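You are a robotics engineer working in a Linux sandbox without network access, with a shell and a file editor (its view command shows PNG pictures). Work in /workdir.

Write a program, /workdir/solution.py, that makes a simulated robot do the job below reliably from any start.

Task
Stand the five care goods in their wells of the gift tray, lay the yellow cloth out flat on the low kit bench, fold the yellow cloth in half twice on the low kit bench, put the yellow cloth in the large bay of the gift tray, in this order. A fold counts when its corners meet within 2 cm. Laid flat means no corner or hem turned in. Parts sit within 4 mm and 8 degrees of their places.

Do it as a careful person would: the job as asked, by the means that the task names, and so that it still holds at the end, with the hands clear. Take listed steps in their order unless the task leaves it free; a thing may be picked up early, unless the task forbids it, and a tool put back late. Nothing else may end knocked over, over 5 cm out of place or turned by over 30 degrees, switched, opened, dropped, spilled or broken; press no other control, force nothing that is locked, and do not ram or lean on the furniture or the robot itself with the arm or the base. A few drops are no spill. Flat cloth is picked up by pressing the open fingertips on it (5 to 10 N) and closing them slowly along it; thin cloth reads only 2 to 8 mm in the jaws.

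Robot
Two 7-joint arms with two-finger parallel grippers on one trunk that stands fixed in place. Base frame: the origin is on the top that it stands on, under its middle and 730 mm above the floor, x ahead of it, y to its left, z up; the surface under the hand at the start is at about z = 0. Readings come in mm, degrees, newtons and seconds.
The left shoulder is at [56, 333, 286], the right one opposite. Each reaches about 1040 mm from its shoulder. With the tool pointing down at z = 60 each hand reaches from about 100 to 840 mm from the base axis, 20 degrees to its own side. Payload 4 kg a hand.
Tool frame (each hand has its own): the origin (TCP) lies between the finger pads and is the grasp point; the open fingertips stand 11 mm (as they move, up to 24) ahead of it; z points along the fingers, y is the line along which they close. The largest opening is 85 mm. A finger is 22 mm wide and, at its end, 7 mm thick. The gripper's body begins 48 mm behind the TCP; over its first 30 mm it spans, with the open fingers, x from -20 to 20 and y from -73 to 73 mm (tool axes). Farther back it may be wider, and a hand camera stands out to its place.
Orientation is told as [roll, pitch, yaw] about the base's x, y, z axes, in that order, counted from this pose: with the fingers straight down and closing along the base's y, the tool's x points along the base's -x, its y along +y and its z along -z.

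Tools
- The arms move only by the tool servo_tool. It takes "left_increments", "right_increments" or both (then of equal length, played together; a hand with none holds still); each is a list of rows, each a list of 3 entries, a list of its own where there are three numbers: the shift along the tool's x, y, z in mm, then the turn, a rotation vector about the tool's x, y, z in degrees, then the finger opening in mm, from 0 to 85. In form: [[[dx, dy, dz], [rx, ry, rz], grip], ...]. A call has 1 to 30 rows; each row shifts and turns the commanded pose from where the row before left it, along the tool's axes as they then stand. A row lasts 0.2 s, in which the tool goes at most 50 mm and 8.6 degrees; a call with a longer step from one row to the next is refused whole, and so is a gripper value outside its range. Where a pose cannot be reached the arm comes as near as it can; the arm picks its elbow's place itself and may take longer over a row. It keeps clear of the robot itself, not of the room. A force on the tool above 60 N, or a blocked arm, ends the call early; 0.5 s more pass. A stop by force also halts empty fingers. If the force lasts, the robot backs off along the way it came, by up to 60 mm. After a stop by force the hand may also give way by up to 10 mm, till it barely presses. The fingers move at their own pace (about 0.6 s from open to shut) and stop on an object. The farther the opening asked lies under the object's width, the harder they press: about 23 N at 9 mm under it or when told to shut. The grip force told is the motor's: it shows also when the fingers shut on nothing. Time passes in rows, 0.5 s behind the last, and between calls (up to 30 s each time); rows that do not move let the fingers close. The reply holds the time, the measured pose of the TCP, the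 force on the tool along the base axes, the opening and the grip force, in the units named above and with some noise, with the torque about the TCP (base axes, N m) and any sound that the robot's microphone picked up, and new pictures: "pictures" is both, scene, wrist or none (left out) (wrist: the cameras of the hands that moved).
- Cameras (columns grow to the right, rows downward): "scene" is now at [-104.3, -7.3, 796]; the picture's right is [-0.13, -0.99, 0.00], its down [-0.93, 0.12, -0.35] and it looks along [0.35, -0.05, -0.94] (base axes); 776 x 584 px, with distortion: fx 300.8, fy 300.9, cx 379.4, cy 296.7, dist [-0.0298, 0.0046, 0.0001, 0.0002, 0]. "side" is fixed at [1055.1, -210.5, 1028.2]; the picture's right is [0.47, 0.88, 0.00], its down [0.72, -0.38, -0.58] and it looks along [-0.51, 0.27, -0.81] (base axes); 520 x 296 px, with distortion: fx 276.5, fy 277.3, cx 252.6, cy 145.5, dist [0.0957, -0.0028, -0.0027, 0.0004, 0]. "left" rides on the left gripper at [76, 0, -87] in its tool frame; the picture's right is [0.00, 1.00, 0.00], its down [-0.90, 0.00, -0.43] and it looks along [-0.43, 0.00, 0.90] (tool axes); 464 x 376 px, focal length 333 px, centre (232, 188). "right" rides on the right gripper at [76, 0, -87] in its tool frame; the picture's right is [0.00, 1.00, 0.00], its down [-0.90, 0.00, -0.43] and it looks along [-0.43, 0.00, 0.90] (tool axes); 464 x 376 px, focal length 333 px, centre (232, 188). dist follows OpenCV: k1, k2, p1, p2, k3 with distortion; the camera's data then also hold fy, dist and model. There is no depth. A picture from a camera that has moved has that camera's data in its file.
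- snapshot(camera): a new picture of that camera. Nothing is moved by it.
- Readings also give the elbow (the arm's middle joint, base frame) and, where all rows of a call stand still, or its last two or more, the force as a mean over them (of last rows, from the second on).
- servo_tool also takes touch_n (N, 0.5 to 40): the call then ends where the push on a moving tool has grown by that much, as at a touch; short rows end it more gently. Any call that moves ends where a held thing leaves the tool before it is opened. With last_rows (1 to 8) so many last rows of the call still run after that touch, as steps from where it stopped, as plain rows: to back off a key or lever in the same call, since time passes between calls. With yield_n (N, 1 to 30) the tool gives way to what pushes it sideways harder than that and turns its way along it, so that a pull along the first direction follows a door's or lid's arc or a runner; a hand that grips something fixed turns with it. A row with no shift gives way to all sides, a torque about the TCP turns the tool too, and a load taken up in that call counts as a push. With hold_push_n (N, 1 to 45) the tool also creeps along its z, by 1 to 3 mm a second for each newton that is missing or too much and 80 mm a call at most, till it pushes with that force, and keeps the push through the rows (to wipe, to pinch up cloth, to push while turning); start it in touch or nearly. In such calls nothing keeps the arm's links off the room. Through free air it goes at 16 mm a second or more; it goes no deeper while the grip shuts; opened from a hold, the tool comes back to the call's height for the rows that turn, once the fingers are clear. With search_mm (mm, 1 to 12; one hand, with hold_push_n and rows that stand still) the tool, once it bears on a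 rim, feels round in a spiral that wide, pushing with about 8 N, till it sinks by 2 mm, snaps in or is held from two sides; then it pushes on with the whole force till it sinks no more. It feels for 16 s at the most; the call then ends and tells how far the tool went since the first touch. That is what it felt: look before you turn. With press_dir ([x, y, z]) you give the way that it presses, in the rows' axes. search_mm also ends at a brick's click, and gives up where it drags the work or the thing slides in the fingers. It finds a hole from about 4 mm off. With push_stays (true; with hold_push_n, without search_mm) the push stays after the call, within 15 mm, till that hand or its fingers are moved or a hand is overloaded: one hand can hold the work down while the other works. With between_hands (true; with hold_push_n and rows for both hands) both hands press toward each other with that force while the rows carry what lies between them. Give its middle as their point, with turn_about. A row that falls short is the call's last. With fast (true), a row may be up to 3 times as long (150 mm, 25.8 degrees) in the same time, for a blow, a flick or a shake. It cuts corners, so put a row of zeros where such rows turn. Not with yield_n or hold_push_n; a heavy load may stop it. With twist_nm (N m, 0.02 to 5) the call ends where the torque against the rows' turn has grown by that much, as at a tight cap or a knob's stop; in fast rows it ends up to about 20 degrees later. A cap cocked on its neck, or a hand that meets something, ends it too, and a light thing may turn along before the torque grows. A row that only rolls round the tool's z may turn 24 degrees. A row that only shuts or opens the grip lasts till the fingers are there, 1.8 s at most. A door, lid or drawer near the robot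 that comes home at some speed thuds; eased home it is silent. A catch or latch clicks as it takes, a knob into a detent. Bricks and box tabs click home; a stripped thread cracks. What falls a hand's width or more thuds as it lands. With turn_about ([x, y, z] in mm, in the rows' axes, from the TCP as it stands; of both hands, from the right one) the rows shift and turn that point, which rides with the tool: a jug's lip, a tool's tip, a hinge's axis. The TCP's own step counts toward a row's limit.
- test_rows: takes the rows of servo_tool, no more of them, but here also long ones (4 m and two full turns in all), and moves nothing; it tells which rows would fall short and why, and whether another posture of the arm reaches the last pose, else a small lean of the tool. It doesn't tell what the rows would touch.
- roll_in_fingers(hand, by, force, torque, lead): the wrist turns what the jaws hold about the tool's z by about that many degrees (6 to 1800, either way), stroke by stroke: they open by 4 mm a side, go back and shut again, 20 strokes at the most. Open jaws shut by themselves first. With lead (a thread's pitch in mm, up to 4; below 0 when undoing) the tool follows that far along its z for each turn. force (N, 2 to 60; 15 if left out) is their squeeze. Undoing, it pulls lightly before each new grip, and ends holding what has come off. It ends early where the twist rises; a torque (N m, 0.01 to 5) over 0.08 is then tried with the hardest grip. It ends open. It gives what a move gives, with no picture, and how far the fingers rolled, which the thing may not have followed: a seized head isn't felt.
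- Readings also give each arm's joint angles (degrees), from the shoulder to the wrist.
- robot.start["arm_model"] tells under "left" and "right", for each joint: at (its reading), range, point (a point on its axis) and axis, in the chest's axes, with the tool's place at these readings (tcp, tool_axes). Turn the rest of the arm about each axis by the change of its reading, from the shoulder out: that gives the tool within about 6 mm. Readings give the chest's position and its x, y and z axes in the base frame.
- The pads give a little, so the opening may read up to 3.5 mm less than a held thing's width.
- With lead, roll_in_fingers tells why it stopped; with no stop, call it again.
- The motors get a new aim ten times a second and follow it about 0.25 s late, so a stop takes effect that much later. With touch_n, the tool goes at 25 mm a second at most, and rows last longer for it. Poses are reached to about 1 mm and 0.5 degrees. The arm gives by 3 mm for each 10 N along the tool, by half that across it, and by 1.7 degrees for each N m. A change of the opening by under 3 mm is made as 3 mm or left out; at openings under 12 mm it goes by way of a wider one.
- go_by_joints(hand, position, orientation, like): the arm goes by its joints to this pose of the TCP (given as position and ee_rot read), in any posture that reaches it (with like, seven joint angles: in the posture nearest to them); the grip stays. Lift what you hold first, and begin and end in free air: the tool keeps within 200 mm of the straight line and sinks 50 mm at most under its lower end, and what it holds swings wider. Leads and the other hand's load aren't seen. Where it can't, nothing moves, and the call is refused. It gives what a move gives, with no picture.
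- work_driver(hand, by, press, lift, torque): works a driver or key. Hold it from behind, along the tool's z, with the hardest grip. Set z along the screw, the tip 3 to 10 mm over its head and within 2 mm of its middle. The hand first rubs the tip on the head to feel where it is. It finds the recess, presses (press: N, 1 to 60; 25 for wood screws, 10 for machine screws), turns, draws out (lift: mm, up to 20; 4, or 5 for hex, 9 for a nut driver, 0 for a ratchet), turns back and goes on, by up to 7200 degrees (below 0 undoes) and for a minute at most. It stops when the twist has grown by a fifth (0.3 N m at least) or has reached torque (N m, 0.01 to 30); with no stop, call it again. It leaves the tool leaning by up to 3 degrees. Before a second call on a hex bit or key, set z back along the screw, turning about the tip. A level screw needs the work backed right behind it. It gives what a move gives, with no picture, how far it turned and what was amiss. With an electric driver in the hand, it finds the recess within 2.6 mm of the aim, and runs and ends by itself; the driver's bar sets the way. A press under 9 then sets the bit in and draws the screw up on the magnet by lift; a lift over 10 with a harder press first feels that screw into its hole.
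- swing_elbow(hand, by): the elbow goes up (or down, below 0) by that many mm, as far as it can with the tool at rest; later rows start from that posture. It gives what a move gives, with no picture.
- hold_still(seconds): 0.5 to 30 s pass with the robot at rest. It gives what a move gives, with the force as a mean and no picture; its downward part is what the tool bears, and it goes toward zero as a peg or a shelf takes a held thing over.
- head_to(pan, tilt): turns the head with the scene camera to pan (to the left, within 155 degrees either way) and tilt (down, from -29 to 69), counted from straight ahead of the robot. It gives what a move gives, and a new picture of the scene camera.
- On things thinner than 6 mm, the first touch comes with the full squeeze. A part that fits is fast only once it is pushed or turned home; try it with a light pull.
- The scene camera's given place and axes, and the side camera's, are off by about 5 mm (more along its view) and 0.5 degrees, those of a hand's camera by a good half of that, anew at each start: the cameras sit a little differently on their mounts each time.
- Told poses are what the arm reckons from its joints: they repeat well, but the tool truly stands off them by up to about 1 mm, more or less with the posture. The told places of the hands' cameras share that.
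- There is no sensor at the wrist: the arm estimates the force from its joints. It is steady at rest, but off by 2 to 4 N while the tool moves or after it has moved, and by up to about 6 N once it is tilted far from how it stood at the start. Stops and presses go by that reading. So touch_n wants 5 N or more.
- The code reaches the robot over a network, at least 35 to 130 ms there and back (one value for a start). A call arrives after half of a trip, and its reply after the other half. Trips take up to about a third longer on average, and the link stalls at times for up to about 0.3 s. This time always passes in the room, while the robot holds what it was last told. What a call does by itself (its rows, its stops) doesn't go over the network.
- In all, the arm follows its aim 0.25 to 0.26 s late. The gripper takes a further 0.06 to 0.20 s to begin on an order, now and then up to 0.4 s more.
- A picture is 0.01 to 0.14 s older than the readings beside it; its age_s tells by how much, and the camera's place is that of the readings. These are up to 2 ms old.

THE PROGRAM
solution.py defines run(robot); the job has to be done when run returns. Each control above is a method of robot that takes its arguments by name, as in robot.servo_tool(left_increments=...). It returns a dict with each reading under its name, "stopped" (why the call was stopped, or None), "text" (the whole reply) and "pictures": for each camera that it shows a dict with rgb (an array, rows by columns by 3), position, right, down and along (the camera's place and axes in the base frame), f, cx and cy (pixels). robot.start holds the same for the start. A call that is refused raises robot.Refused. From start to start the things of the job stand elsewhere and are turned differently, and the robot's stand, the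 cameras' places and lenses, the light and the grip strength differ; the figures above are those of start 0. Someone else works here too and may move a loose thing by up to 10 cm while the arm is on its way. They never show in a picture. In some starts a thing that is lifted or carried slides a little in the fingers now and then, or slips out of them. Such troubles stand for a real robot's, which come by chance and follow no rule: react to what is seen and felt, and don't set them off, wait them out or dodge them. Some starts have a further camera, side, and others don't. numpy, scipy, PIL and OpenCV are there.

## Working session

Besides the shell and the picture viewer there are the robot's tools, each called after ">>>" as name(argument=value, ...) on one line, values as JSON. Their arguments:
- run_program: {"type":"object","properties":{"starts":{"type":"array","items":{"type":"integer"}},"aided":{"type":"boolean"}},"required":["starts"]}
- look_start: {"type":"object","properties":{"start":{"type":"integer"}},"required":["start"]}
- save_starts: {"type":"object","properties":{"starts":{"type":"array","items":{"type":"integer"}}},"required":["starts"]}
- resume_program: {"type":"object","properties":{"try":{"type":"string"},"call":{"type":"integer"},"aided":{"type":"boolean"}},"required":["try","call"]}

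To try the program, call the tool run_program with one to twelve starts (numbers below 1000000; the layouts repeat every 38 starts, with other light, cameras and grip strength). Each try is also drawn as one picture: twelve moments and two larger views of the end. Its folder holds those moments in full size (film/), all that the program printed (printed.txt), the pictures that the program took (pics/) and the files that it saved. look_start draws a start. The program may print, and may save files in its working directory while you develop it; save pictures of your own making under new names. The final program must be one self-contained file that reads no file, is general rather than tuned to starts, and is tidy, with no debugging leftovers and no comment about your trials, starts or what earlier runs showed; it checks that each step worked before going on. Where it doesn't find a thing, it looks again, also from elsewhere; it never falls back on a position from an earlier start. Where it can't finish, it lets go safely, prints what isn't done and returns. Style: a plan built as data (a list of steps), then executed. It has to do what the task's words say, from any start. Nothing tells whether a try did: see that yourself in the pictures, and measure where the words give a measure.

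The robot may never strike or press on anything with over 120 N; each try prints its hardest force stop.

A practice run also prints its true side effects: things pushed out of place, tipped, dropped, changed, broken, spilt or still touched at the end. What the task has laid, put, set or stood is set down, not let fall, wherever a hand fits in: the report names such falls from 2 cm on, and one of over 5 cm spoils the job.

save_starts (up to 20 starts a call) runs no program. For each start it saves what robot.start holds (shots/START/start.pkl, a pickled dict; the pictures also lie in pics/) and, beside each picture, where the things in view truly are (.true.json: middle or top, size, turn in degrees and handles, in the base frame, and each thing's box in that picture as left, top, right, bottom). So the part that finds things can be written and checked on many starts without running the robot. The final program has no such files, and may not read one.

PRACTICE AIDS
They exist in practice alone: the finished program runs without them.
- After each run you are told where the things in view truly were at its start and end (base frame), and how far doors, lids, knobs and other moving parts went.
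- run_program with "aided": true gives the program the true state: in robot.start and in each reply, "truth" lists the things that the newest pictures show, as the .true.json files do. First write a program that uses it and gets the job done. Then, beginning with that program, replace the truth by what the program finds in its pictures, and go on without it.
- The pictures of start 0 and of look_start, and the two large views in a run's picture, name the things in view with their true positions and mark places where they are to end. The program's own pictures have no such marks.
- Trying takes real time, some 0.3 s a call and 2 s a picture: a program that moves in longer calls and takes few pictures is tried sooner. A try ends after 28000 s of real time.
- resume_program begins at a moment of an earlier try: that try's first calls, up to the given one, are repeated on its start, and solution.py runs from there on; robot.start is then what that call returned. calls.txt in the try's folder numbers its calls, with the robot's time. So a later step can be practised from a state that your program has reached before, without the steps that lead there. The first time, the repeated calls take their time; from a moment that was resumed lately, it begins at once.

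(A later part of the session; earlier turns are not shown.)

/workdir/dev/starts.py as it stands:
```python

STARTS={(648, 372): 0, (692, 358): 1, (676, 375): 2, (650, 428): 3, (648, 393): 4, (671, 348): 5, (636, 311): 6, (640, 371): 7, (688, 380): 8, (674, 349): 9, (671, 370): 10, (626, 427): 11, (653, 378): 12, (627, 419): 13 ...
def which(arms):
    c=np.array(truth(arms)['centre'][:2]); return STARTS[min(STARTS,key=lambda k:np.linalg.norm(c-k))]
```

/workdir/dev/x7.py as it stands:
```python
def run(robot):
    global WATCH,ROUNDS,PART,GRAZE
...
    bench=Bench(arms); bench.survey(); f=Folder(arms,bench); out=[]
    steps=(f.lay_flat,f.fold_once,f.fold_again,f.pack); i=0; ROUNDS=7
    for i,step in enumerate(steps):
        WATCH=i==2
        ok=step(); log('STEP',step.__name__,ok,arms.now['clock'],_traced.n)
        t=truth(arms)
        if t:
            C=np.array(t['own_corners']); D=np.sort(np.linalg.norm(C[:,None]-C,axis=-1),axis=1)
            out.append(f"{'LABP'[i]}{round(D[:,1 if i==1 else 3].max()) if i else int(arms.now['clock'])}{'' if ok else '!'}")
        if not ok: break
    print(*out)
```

View /workdir/dev/a.png

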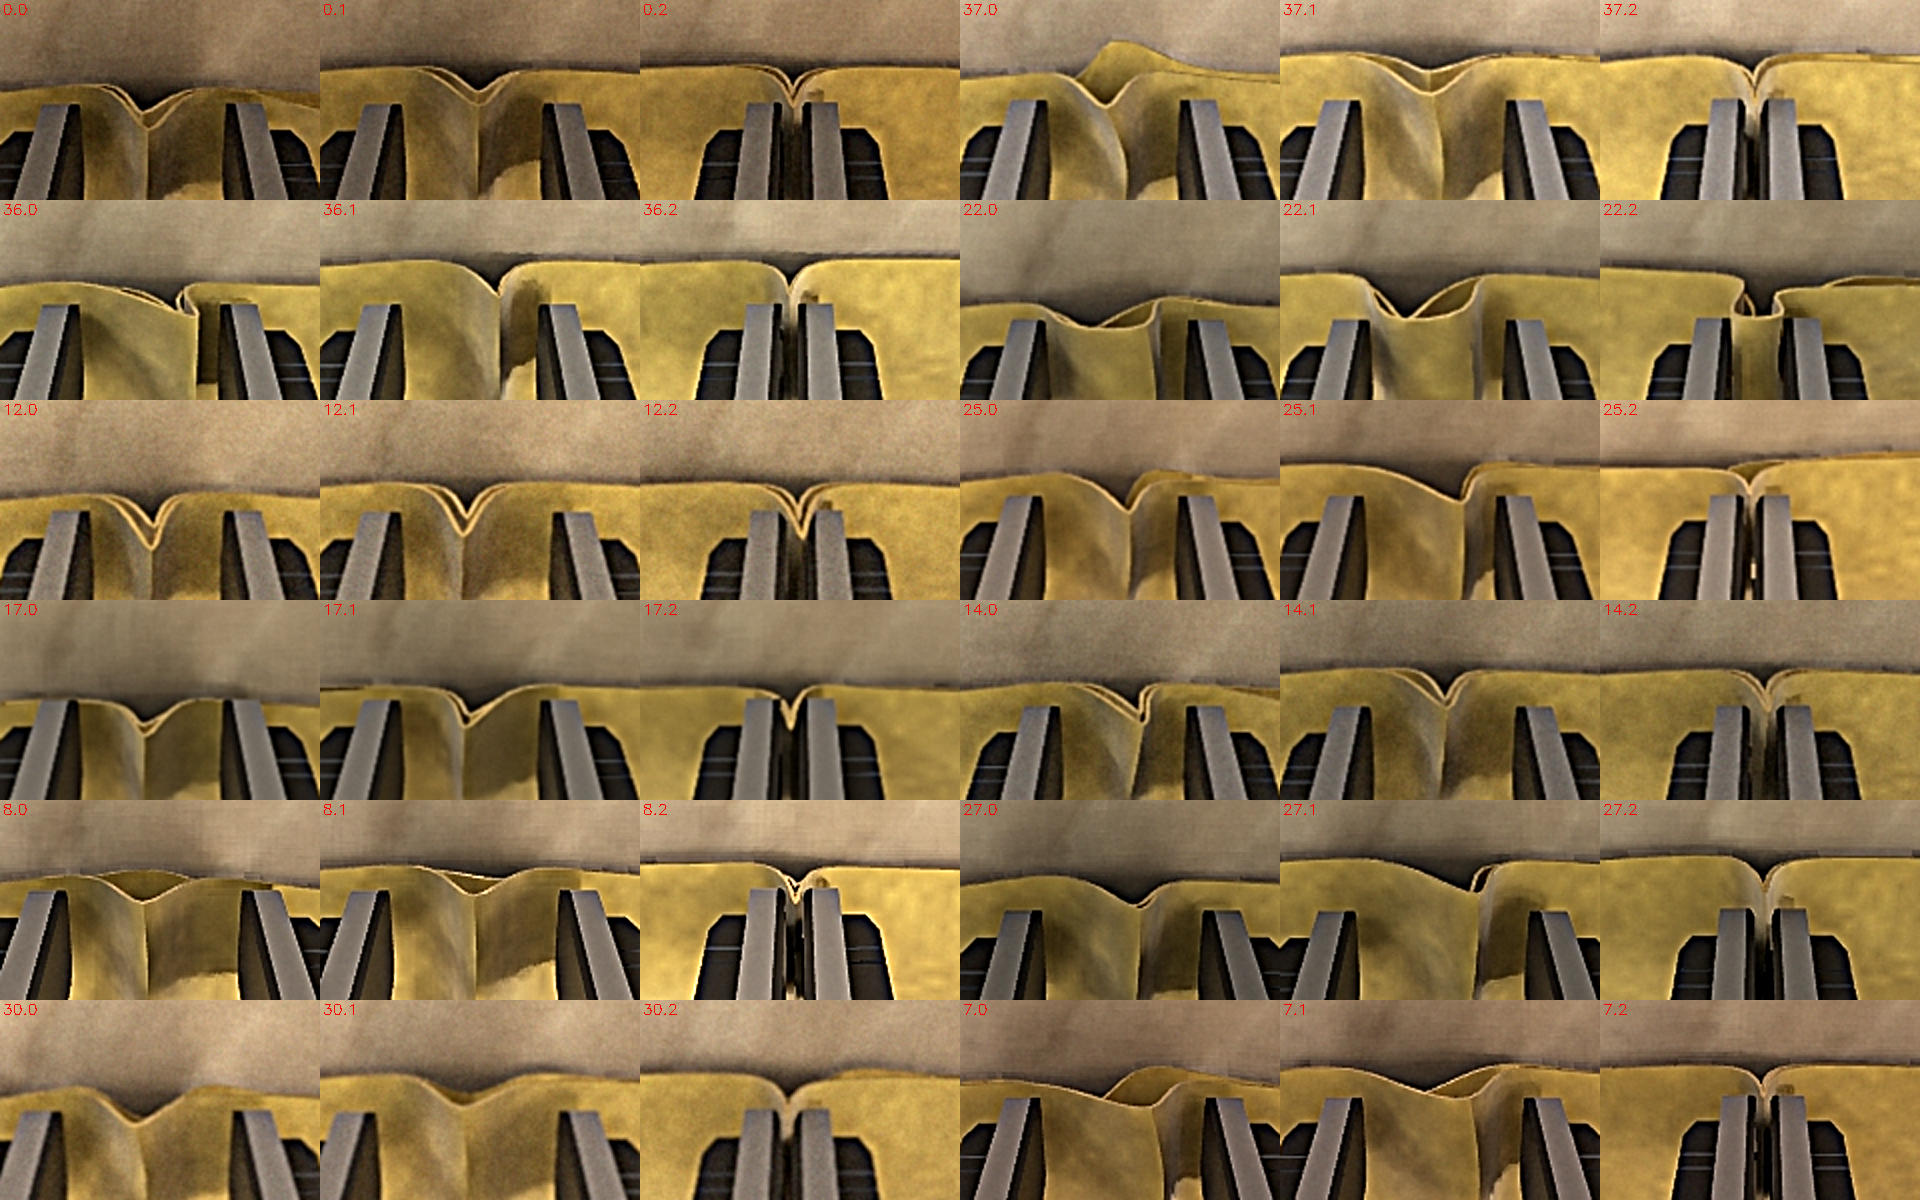

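```bash
cd /workdir; wc -l dev/base.py dev/dbg.py dev/vis.py dev/find.py dev/goods.py dev/sheet.py dev/cloth.py dev/xs.py dev/starts.py dev/x7.py dev/x4.py; cat dev/mk.sh
```

```text
   188 dev/base.py
    40 dev/dbg.py
   380 dev/vis.py
   149 dev/find.py
   403 dev/goods.py
   156 dev/sheet.py
   601 dev/cloth.py
    41 dev/xs.py
     4 dev/starts.py
    15 dev/x7.py
     4 dev/x4.py
  1981 total
#!/bin/bash
cd /workdir/dev; cat base.py dbg.py vis.py find.py goods.py sheet.py cloth.py "$@" > ../solution.py; python3 -m py_compile ../solution.py
```

```bash
cd /workdir; cat dev/base.py dev/dbg.py dev/xs.py dev/starts.py dev/x7.py dev/x4.py
```

```text
import functools
import itertools
import math
from collections import namedtuple

import numpy as np
import cv2
from scipy.spatial.transform import Rotation

HANDS = ('left', 'right')
DOWN = np.diag([-1.0, 1.0, -1.0])
UP = np.array([0.0, 0.0, 1.0])
Posture = namedtuple('Posture', 'elbow reach lean twist bend roll')


def unit(v):
    v = np.asarray(v, float)
    return v / (np.linalg.norm(v) + 1e-12)


def cross(a, b):
    return np.array([a[1] * b[2] - a[2] * b[1], a[2] * b[0] - a[0] * b[2], a[0] * b[1] - a[1] * b[0]])


def angle_between(a, b):
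    return math.degrees(math.acos(max(-1.0, min(1.0, unit(a) @ unit(b)))))


def rpy(roll, pitch, yaw):
    return Rotation.from_euler('xyz', [roll, pitch, yaw], degrees=True).as_matrix() @ DOWN


def turn(vector):
    return cv2.Rodrigues(np.radians(np.asarray(vector, float)))[0]


def turn_of(matrix):
    return Rotation.from_matrix(matrix).as_rotvec(degrees=True)


def heading(v):
    return math.degrees(math.atan2(v[1], v[0]))


def way(angle):
    return np.array([math.cos(math.radians(angle)), math.sin(math.radians(angle))])


def wrap(angle):
    return (angle + 180.0) % 360.0 - 180.0


def at(xy, z):
    return np.array([xy[0], xy[1], z], float)


class Arms:
    UPPER, FORE, HAND = 421.0, 314.5, 309.5

    def __init__(self, robot):
        self.robot = robot
        self.now = robot.start
        self.grip = {h: 85.0 for h in HANDS}
        chest = np.array(robot.start['chest position'], float)
        self.shoulder = {h: chest + robot.start['arm_model'][h]['point'][1] for h in HANDS}

    def pose(self, hand):
        return np.array(self.now[hand + '_position'], float), rpy(*self.now[hand + '_ee_rot'])

    def width(self, hand):
        return self.now[hand + '_gripper_width']

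    def posture(self, hand, p, R):
        """The arm's posture for a pose, with the elbow up."""
        line = p - self.HAND * R[:, 2] - self.shoulder[hand]
        reach = np.linalg.norm(line)
        d = min(reach, self.UPPER + self.FORE - 1)
        a = (self.UPPER ** 2 - self.FORE ** 2 + d * d) / (2 * d)
        e = unit(line)
        elbow = a * e + math.sqrt(max(self.UPPER ** 2 - a * a, 0)) * unit(UP - e * e[2])
        fore = unit(d * e - elbow)
        hinge = unit(cross(fore, R[:, 2]))
        return Posture(self.shoulder[hand] + elbow, reach, math.degrees(math.atan2(elbow[:2] @ unit(e[:2]), elbow[2])), angle_between(hinge, unit(cross(elbow, fore))),
                       angle_between(fore, R[:, 2]), math.degrees(math.atan2(cross(hinge, -R[:, 1]) @ R[:, 2], -hinge @ R[:, 1])))

    def ease(self, hand, p, R, passing=False):
        """How far a pose lies inside what the arm can do; below 0 it is out of reach."""
        arm = self.posture(hand, p, R)
        return min((arm.reach - 255) / 4, (722 - arm.reach) / 4, arm.lean + 12 * passing, (100 - arm.twist) / 2, 2 * (arm.bend - 8), 113 - arm.bend,
                   99 if passing else 162 - abs(arm.roll))

    def apart(self, *poses):
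        """The least gap between the two hands and forearms."""
        parts = [[0, 0, z, 47] for z in range(-125, -340, -35)] + [[78, y, -100, 22] for y in (-25, 25)]
        parts = np.array(parts + [[0, y, -68, 20] for y in (-50, 0, 50)] + [[-30, 0, -100, 23]])
        balls = []
        for hand, (p, R) in zip(HANDS, poses):
            fore = np.linspace(p - self.HAND * R[:, 2], self.posture(hand, p, R).elbow, 7)
            balls.append((np.vstack([p + parts[:, :3] @ R.T, fore]), np.concatenate([parts[:, 3], np.full(7, 55)])))
        (a, ra), (b, rb) = balls
        return (np.linalg.norm(a[:, None] - b, axis=-1) - ra[:, None] - rb).min()

    def reached(self, hand, pose):
        p, R = self.pose(hand)
        return np.linalg.norm(p - pose[0]) < 6 and np.linalg.norm(turn_of(R.T @ pose[1])) < 4

    def go_by_joints(self, hand, p, R):
        """Goes to a pose high in the air, in the arm's usual posture."""
        side, here = 1 if hand == 'left' else -1, self.pose(hand)[0]
        self.go({hand: [(at(here, max(here[2], 220)),)]})
        like = [-side * heading(p - self.shoulder[hand]), 25, 0, 90, 0, 65, side * self.posture(hand, p, R).roll]
        try:
            self.now = self.robot.go_by_joints(hand=hand, position=list(map(float, p)), like=like,
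                                               orientation=Rotation.from_matrix(R @ DOWN).as_euler('xyz', degrees=True).tolist())
        except self.robot.Refused:
            self.now = self.robot.swing_elbow(hand=hand, by=300)
        log('  ->', self.now[hand + '_joint angles'])

    def straighten(self, hand):
        """Brings an empty arm back to its usual posture if its elbow has swung out or its wrist has turned over."""
        joints = self.now[hand + '_joint angles']
        if joints[1] < -15 or abs(joints[2]) > 75 or joints[5] < 0:
            log('STRAIGHTEN', joints)
            azimuth = heading(self.pose(hand)[0] - self.shoulder[hand])
            self.go_by_joints(hand, at(self.shoulder[hand][:2] + 420 * way(azimuth), 220), rpy(0, 0, azimuth + 180))

    def legs(self, hand, stops):
        """Splits a path into shifts, swings of the tool's axis and twists about it that the wrist can follow."""
        p, R = self.pose(hand)
        grip = self.grip[hand]
        roll = self.posture(hand, p, R).roll
        told = self.now[hand + '_joint angles'][6] * (1 if hand == 'left' else -1)
        roll = told + wrap(roll - told)
        legs = []
        for stop in stops:
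            q, Q, g = (tuple(stop) + (None, None))[:3]
            q = p if q is None else np.asarray(q, float)
            Q = R if Q is None else Q
            grip = grip if g is None else min(g, 85)
            axis = np.cross(R[:, 2], Q[:, 2])
            swing = unit(axis) * math.degrees(math.atan2(np.linalg.norm(axis), R[:, 2] @ Q[:, 2]))
            twist = turn_of((turn(swing) @ R).T @ Q)[2]
            for t in np.linspace(0, 1, 13)[1:]:
                roll += wrap(self.posture(hand, p + t * (q - p), turn(t * swing) @ R @ turn([0, 0, t * twist])).roll - roll)
            if abs(roll) > 190 and abs(twist) > 1:
                twist -= math.copysign(360, roll)
                roll -= math.copysign(360, roll)
            legs.append((p, R, q - p, swing, twist, grip))
            p, R = q, Q
        return legs

    def trace(self, hand, stops):
        """Poses along a path, from its first stop on."""
        return [(p + t * shift, turn(t * swing) @ R @ turn([0, 0, t * twist]))
                for p, R, shift, swing, twist, _ in self.legs(hand, stops)[1:]
                for t in np.linspace(0, 1, 4 + int(np.linalg.norm(shift) / 12 + math.hypot(np.linalg.norm(swing), twist) / 8))]

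    def rows(self, paths, step, angle):
        legs = {h: self.legs(h, stops) for h, stops in paths.items()}
        counts = np.max([[max(1, math.ceil(np.linalg.norm(l[2]) / step),
                              math.ceil(math.hypot(np.linalg.norm(l[3]), l[4]) / angle)) for l in ls]
                         for ls in legs.values()], axis=0)
        rows = {}
        for hand, ls in legs.items():
            rows[hand] = []
            for (p, R, shift, swing, twist, grip), n in zip(ls, counts):
                before = R
                for i in range(1, n + 1):
                    after = turn(swing * i / n) @ R @ turn([0, 0, twist * i / n])
                    rows[hand].append([(before.T @ shift / n).tolist(), turn_of(before.T @ after).tolist(), float(grip)])
                    before = after
        return rows

    def play(self, rows, pictures=None, **options):
        total = len(next(iter(rows.values())))
        for i in range(0, total, 30):
            part = {h + '_increments': r[i:i + 30] for h, r in rows.items()}
            if pictures and i + 30 >= total:
                part['pictures'] = pictures
            self.now = self.robot.servo_tool(**part, **options)
            for hand, r in rows.items():
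                self.grip[hand] = r[min(i + 30, total) - 1][2]
            if self.now['stopped']:
                break
        return self.now['stopped']

    def go(self, paths, step=45.0, angle=8.3, **options):
        return self.play(self.rows(paths, step, angle), **options)

import time as _time
_T0 = _time.time()
def log(*a):
    with open('log.txt', 'a') as f:
        f.write(' '.join(str(np.round(x, 1).tolist()) if isinstance(x, (np.ndarray, float, np.floating)) else str(x) for x in a) + '\n')
def show(b, tag, hands=HANDS):
    L = b.now
    log(tag, f"t{L['clock']:.0f}/{_time.time()-_T0:.0f}", *[f"|{h[0]} {np.round(L[h+'_position']).astype(int).tolist()} {np.round(L[h+'_ee_rot']).astype(int).tolist()} F{np.round(L[h+'_wrist_force']).astype(int).tolist()} w{L[h+'_gripper_width']} g{L[h+'_grip_force']:.0f}" for h in hands], (L['stopped'] or '')[:60])
def truth(b, name='yellow cloth'):
    for t in b.now.get('truth', []):
        if t['name'] == name: return t
def oc(b):
    t = truth(b)
    return (np.array(t['own_corners']).astype(int).tolist(), t['lies_open']) if t else None
NAMES={'tin':'tin of table wax','bottle':'small oil bottle','dauber':'turned wax dauber','stick':'blue filler stick','block':'red rubbing block'}
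def err(bench,name,p,R):
    t=truth(bench.arms,NAMES[name])
    if p is None: return []
    return [p, round(lean_of(-R))]+(['err',p-t['centre'],t['tilt']] if t else [])

_play = Arms.play
def _traced(self, rows, pictures=None, **o):
    r = _play(self, rows, pictures, **o); L = self.now
    _traced.n += -(-len(next(iter(rows.values()))) // 30)
    with open('trace.txt', 'a') as f:
        f.write(f"{_traced.n} t{L['clock']:.0f} " + ' '.join(f"|{h[0]} {np.round(L[h+'_position']).astype(int).tolist()} {np.round(L[h+'_ee_rot']).astype(int).tolist()} F{np.round(L[h+'_wrist_force']).astype(int).tolist()} w{L[h+'_gripper_width']} q{np.round(L[h+'_joint angles']).astype(int).tolist()}".replace(', ', ',') for h in rows) + f" {list(o) or ''} {list(L['pictures']) or ''} {(L['stopped'] or '')[:90]}\n")
    return r
_traced.n = 0
Arms.play = _traced

def dump(arms, move, held, mount, t):
    import pickle
    with open('held.pkl', 'ab') as f:
        pickle.dump(dict(name=move.name, held=held, mount=mount.copy(), truth=t, pic=arms.now['pictures']['left'], pose=arms.pose('left'), width=arms.width('left')), f)

def keep(arms, bench, sheet, where):
    import pickle
    with open('sheets.pkl', 'ab') as f:
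        pickle.dump(dict(views=[v.raw for v in sheet.views], mount=bench.mount.copy(), where=where, floor=sheet.floor, truth=truth(arms), clock=arms.now['clock']), f)

class Stub:
    heap=None
    class top:
        inset=staticmethod(lambda p: np.full(np.shape(p)[:-1],999.))
    def __init__(s,arms): s.arms=arms; s.mount=np.zeros(6)
    def solids(s): return [Solid(np.array([322,371,13.]),rpy(0,0,45)@DOWN,(210,286,26))]
    look=Bench.look; view=Bench.view
def resumed(robot):
    arms=Arms(robot); f=Folder(arms,Stub(arms)); f.centre=np.array([390.,-50]); 
    for h in HANDS: arms.grip[h]=min(85,arms.width(h))
    return arms,f
def stage(arms,tag,pics='scene',hands=HANDS):
    arms.play({h:[[[0,0,0],[0,0,0],arms.grip[h]]] for h in hands},pictures=pics)
    C=np.array(truth(arms)['own_corners']); 
    log('>',tag,str(C.astype(int).tolist()).replace(' ',''),truth(arms)['lies_open'],[arms.width(h) for h in hands])
    if len(hands)==2 and EARLOG:
        p=np.array([arms.pose(h)[0]+tip_length(arms.width(h))*arms.pose(h)[1][:,2] for h in HANDS]); k=np.linalg.norm(C[1::2,None]-p,axis=-1); e,j=np.unravel_index(k.argmin(),k.shape)
        out=unit(p[j,:2]-p[1-j,:2]); fw=left_of(out); fw*=np.sign(fw@(p[j,:2]-C[:,:2].mean(0))) if not hasattr(arms,'fw') else np.sign(fw@arms.fw); d=C[1+2*e]-p[j]
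        log('  EAR',tag,1+2*e,HANDS[j][0],round(d[:2]@out),round(d[:2]@fw),round(d[2]))
    return C
EARLOG=False
def dist(C,a,b): return round(float(np.linalg.norm(C[a]-C[b])))
def spread(C): return np.sort(np.linalg.norm(C[:,None]-C,axis=-1),axis=1).max(0).round()[[1,3]].tolist()
def ccw(C):
    C=C[:,:2]; m=C.mean(0); return C[np.argsort([heading(c-m) for c in C])]
def stretch(f,a,b,by=15,force=7):
    arms=f.arms; line=unit(a-b); best=None
    for order in ((a,b),(b,a)):
        for fl in itertools.product((0,90,180,270),repeat=2):
            poses={h:(at(p+30*unit((a+b)/2-p),40),rpy(0,0,heading(line)+k)) for h,p,k in zip(HANDS,order,fl)}
            w=min(min(arms.ease(h,*poses[h]) for h in HANDS),arms.apart(*poses.values()))
            if not best or w>best[0]: best=w,poses
    poses=best[1]
    for h in HANDS:
        here=arms.pose(h)[0]; arms.go({h:[(at(here,max(here[2],135)),),(at(poses[h][0],110),poses[h][1],22),(poses[h][0],)]})
    f.touch(HANDS)
    arms.go({h:[(None,),(arms.pose(h)[0]+at(by*unit(poses[h][0][:2]-(a+b)/2),0),)] for h in HANDS},step=3,hold_push_n=force)
    show(arms,'stretched')
    arms.go({h:[raised(arms.pose(h),15),raised(arms.pose(h),110)] for h in HANDS},step=25)
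INSETS=(15,)

STARTS={(648, 372): 0, (692, 358): 1, (676, 375): 2, (650, 428): 3, (648, 393): 4, (671, 348): 5, (636, 311): 6, (640, 371): 7, (688, 380): 8, (674, 349): 9, (671, 370): 10, (626, 427): 11, (653, 378): 12, (627, 419): 13, (623, 375): 14, (614, 405): 15, (676, 390): 16, (634, 384): 17, (571, 375): 18, (615, 465): 19, (610, 325): 20, (663, 376): 21, (647, 413): 22, (673, 385): 23, (656, 394): 24, (647, 441): 25, (642, 397): 26, (635, 387): 27, (587, 429): 28, (633, 369): 29, (667, 394): 30, (642, 335): 31, (650, 436): 32, (654, 421): 33, (619, 377): 34, (638, 370): 35, (676, 370): 36, (644, 404): 37}
def which(arms):
    c=np.array(truth(arms)['centre'][:2]); return STARTS[min(STARTS,key=lambda k:np.linalg.norm(c-k))]
def run(robot):
    global WATCH,ROUNDS,PART,GRAZE
    arms=Arms(robot); s=which(arms); k=[0,12,8,37,25,27,36,17,30,22,14,7].index(s)%3
    PART,GRAZE=((28,6.5),(28,3.5),(33,5.0))[k]; log('V',PART,GRAZE)
    bench=Bench(arms); bench.survey(); f=Folder(arms,bench); out=[]
    steps=(f.lay_flat,f.fold_once,f.fold_again,f.pack); i=0; ROUNDS=7
    for i,step in enumerate(steps):
        WATCH=i==2
        ok=step(); log('STEP',step.__name__,ok,arms.now['clock'],_traced.n)
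        t=truth(arms)
        if t:
            C=np.array(t['own_corners']); D=np.sort(np.linalg.norm(C[:,None]-C,axis=-1),axis=1)
            out.append(f"{'LABP'[i]}{round(D[:,1 if i==1 else 3].max()) if i else int(arms.now['clock'])}{'' if ok else '!'}")
        if not ok: break
    print(*out)
def run(robot):
    arms=Arms(robot); bench=Bench(arms)
    ok=bench.survey() and Packer(arms,bench).fill_wells()
    print(ok); log('DONE',ok,arms.now['clock'])
```

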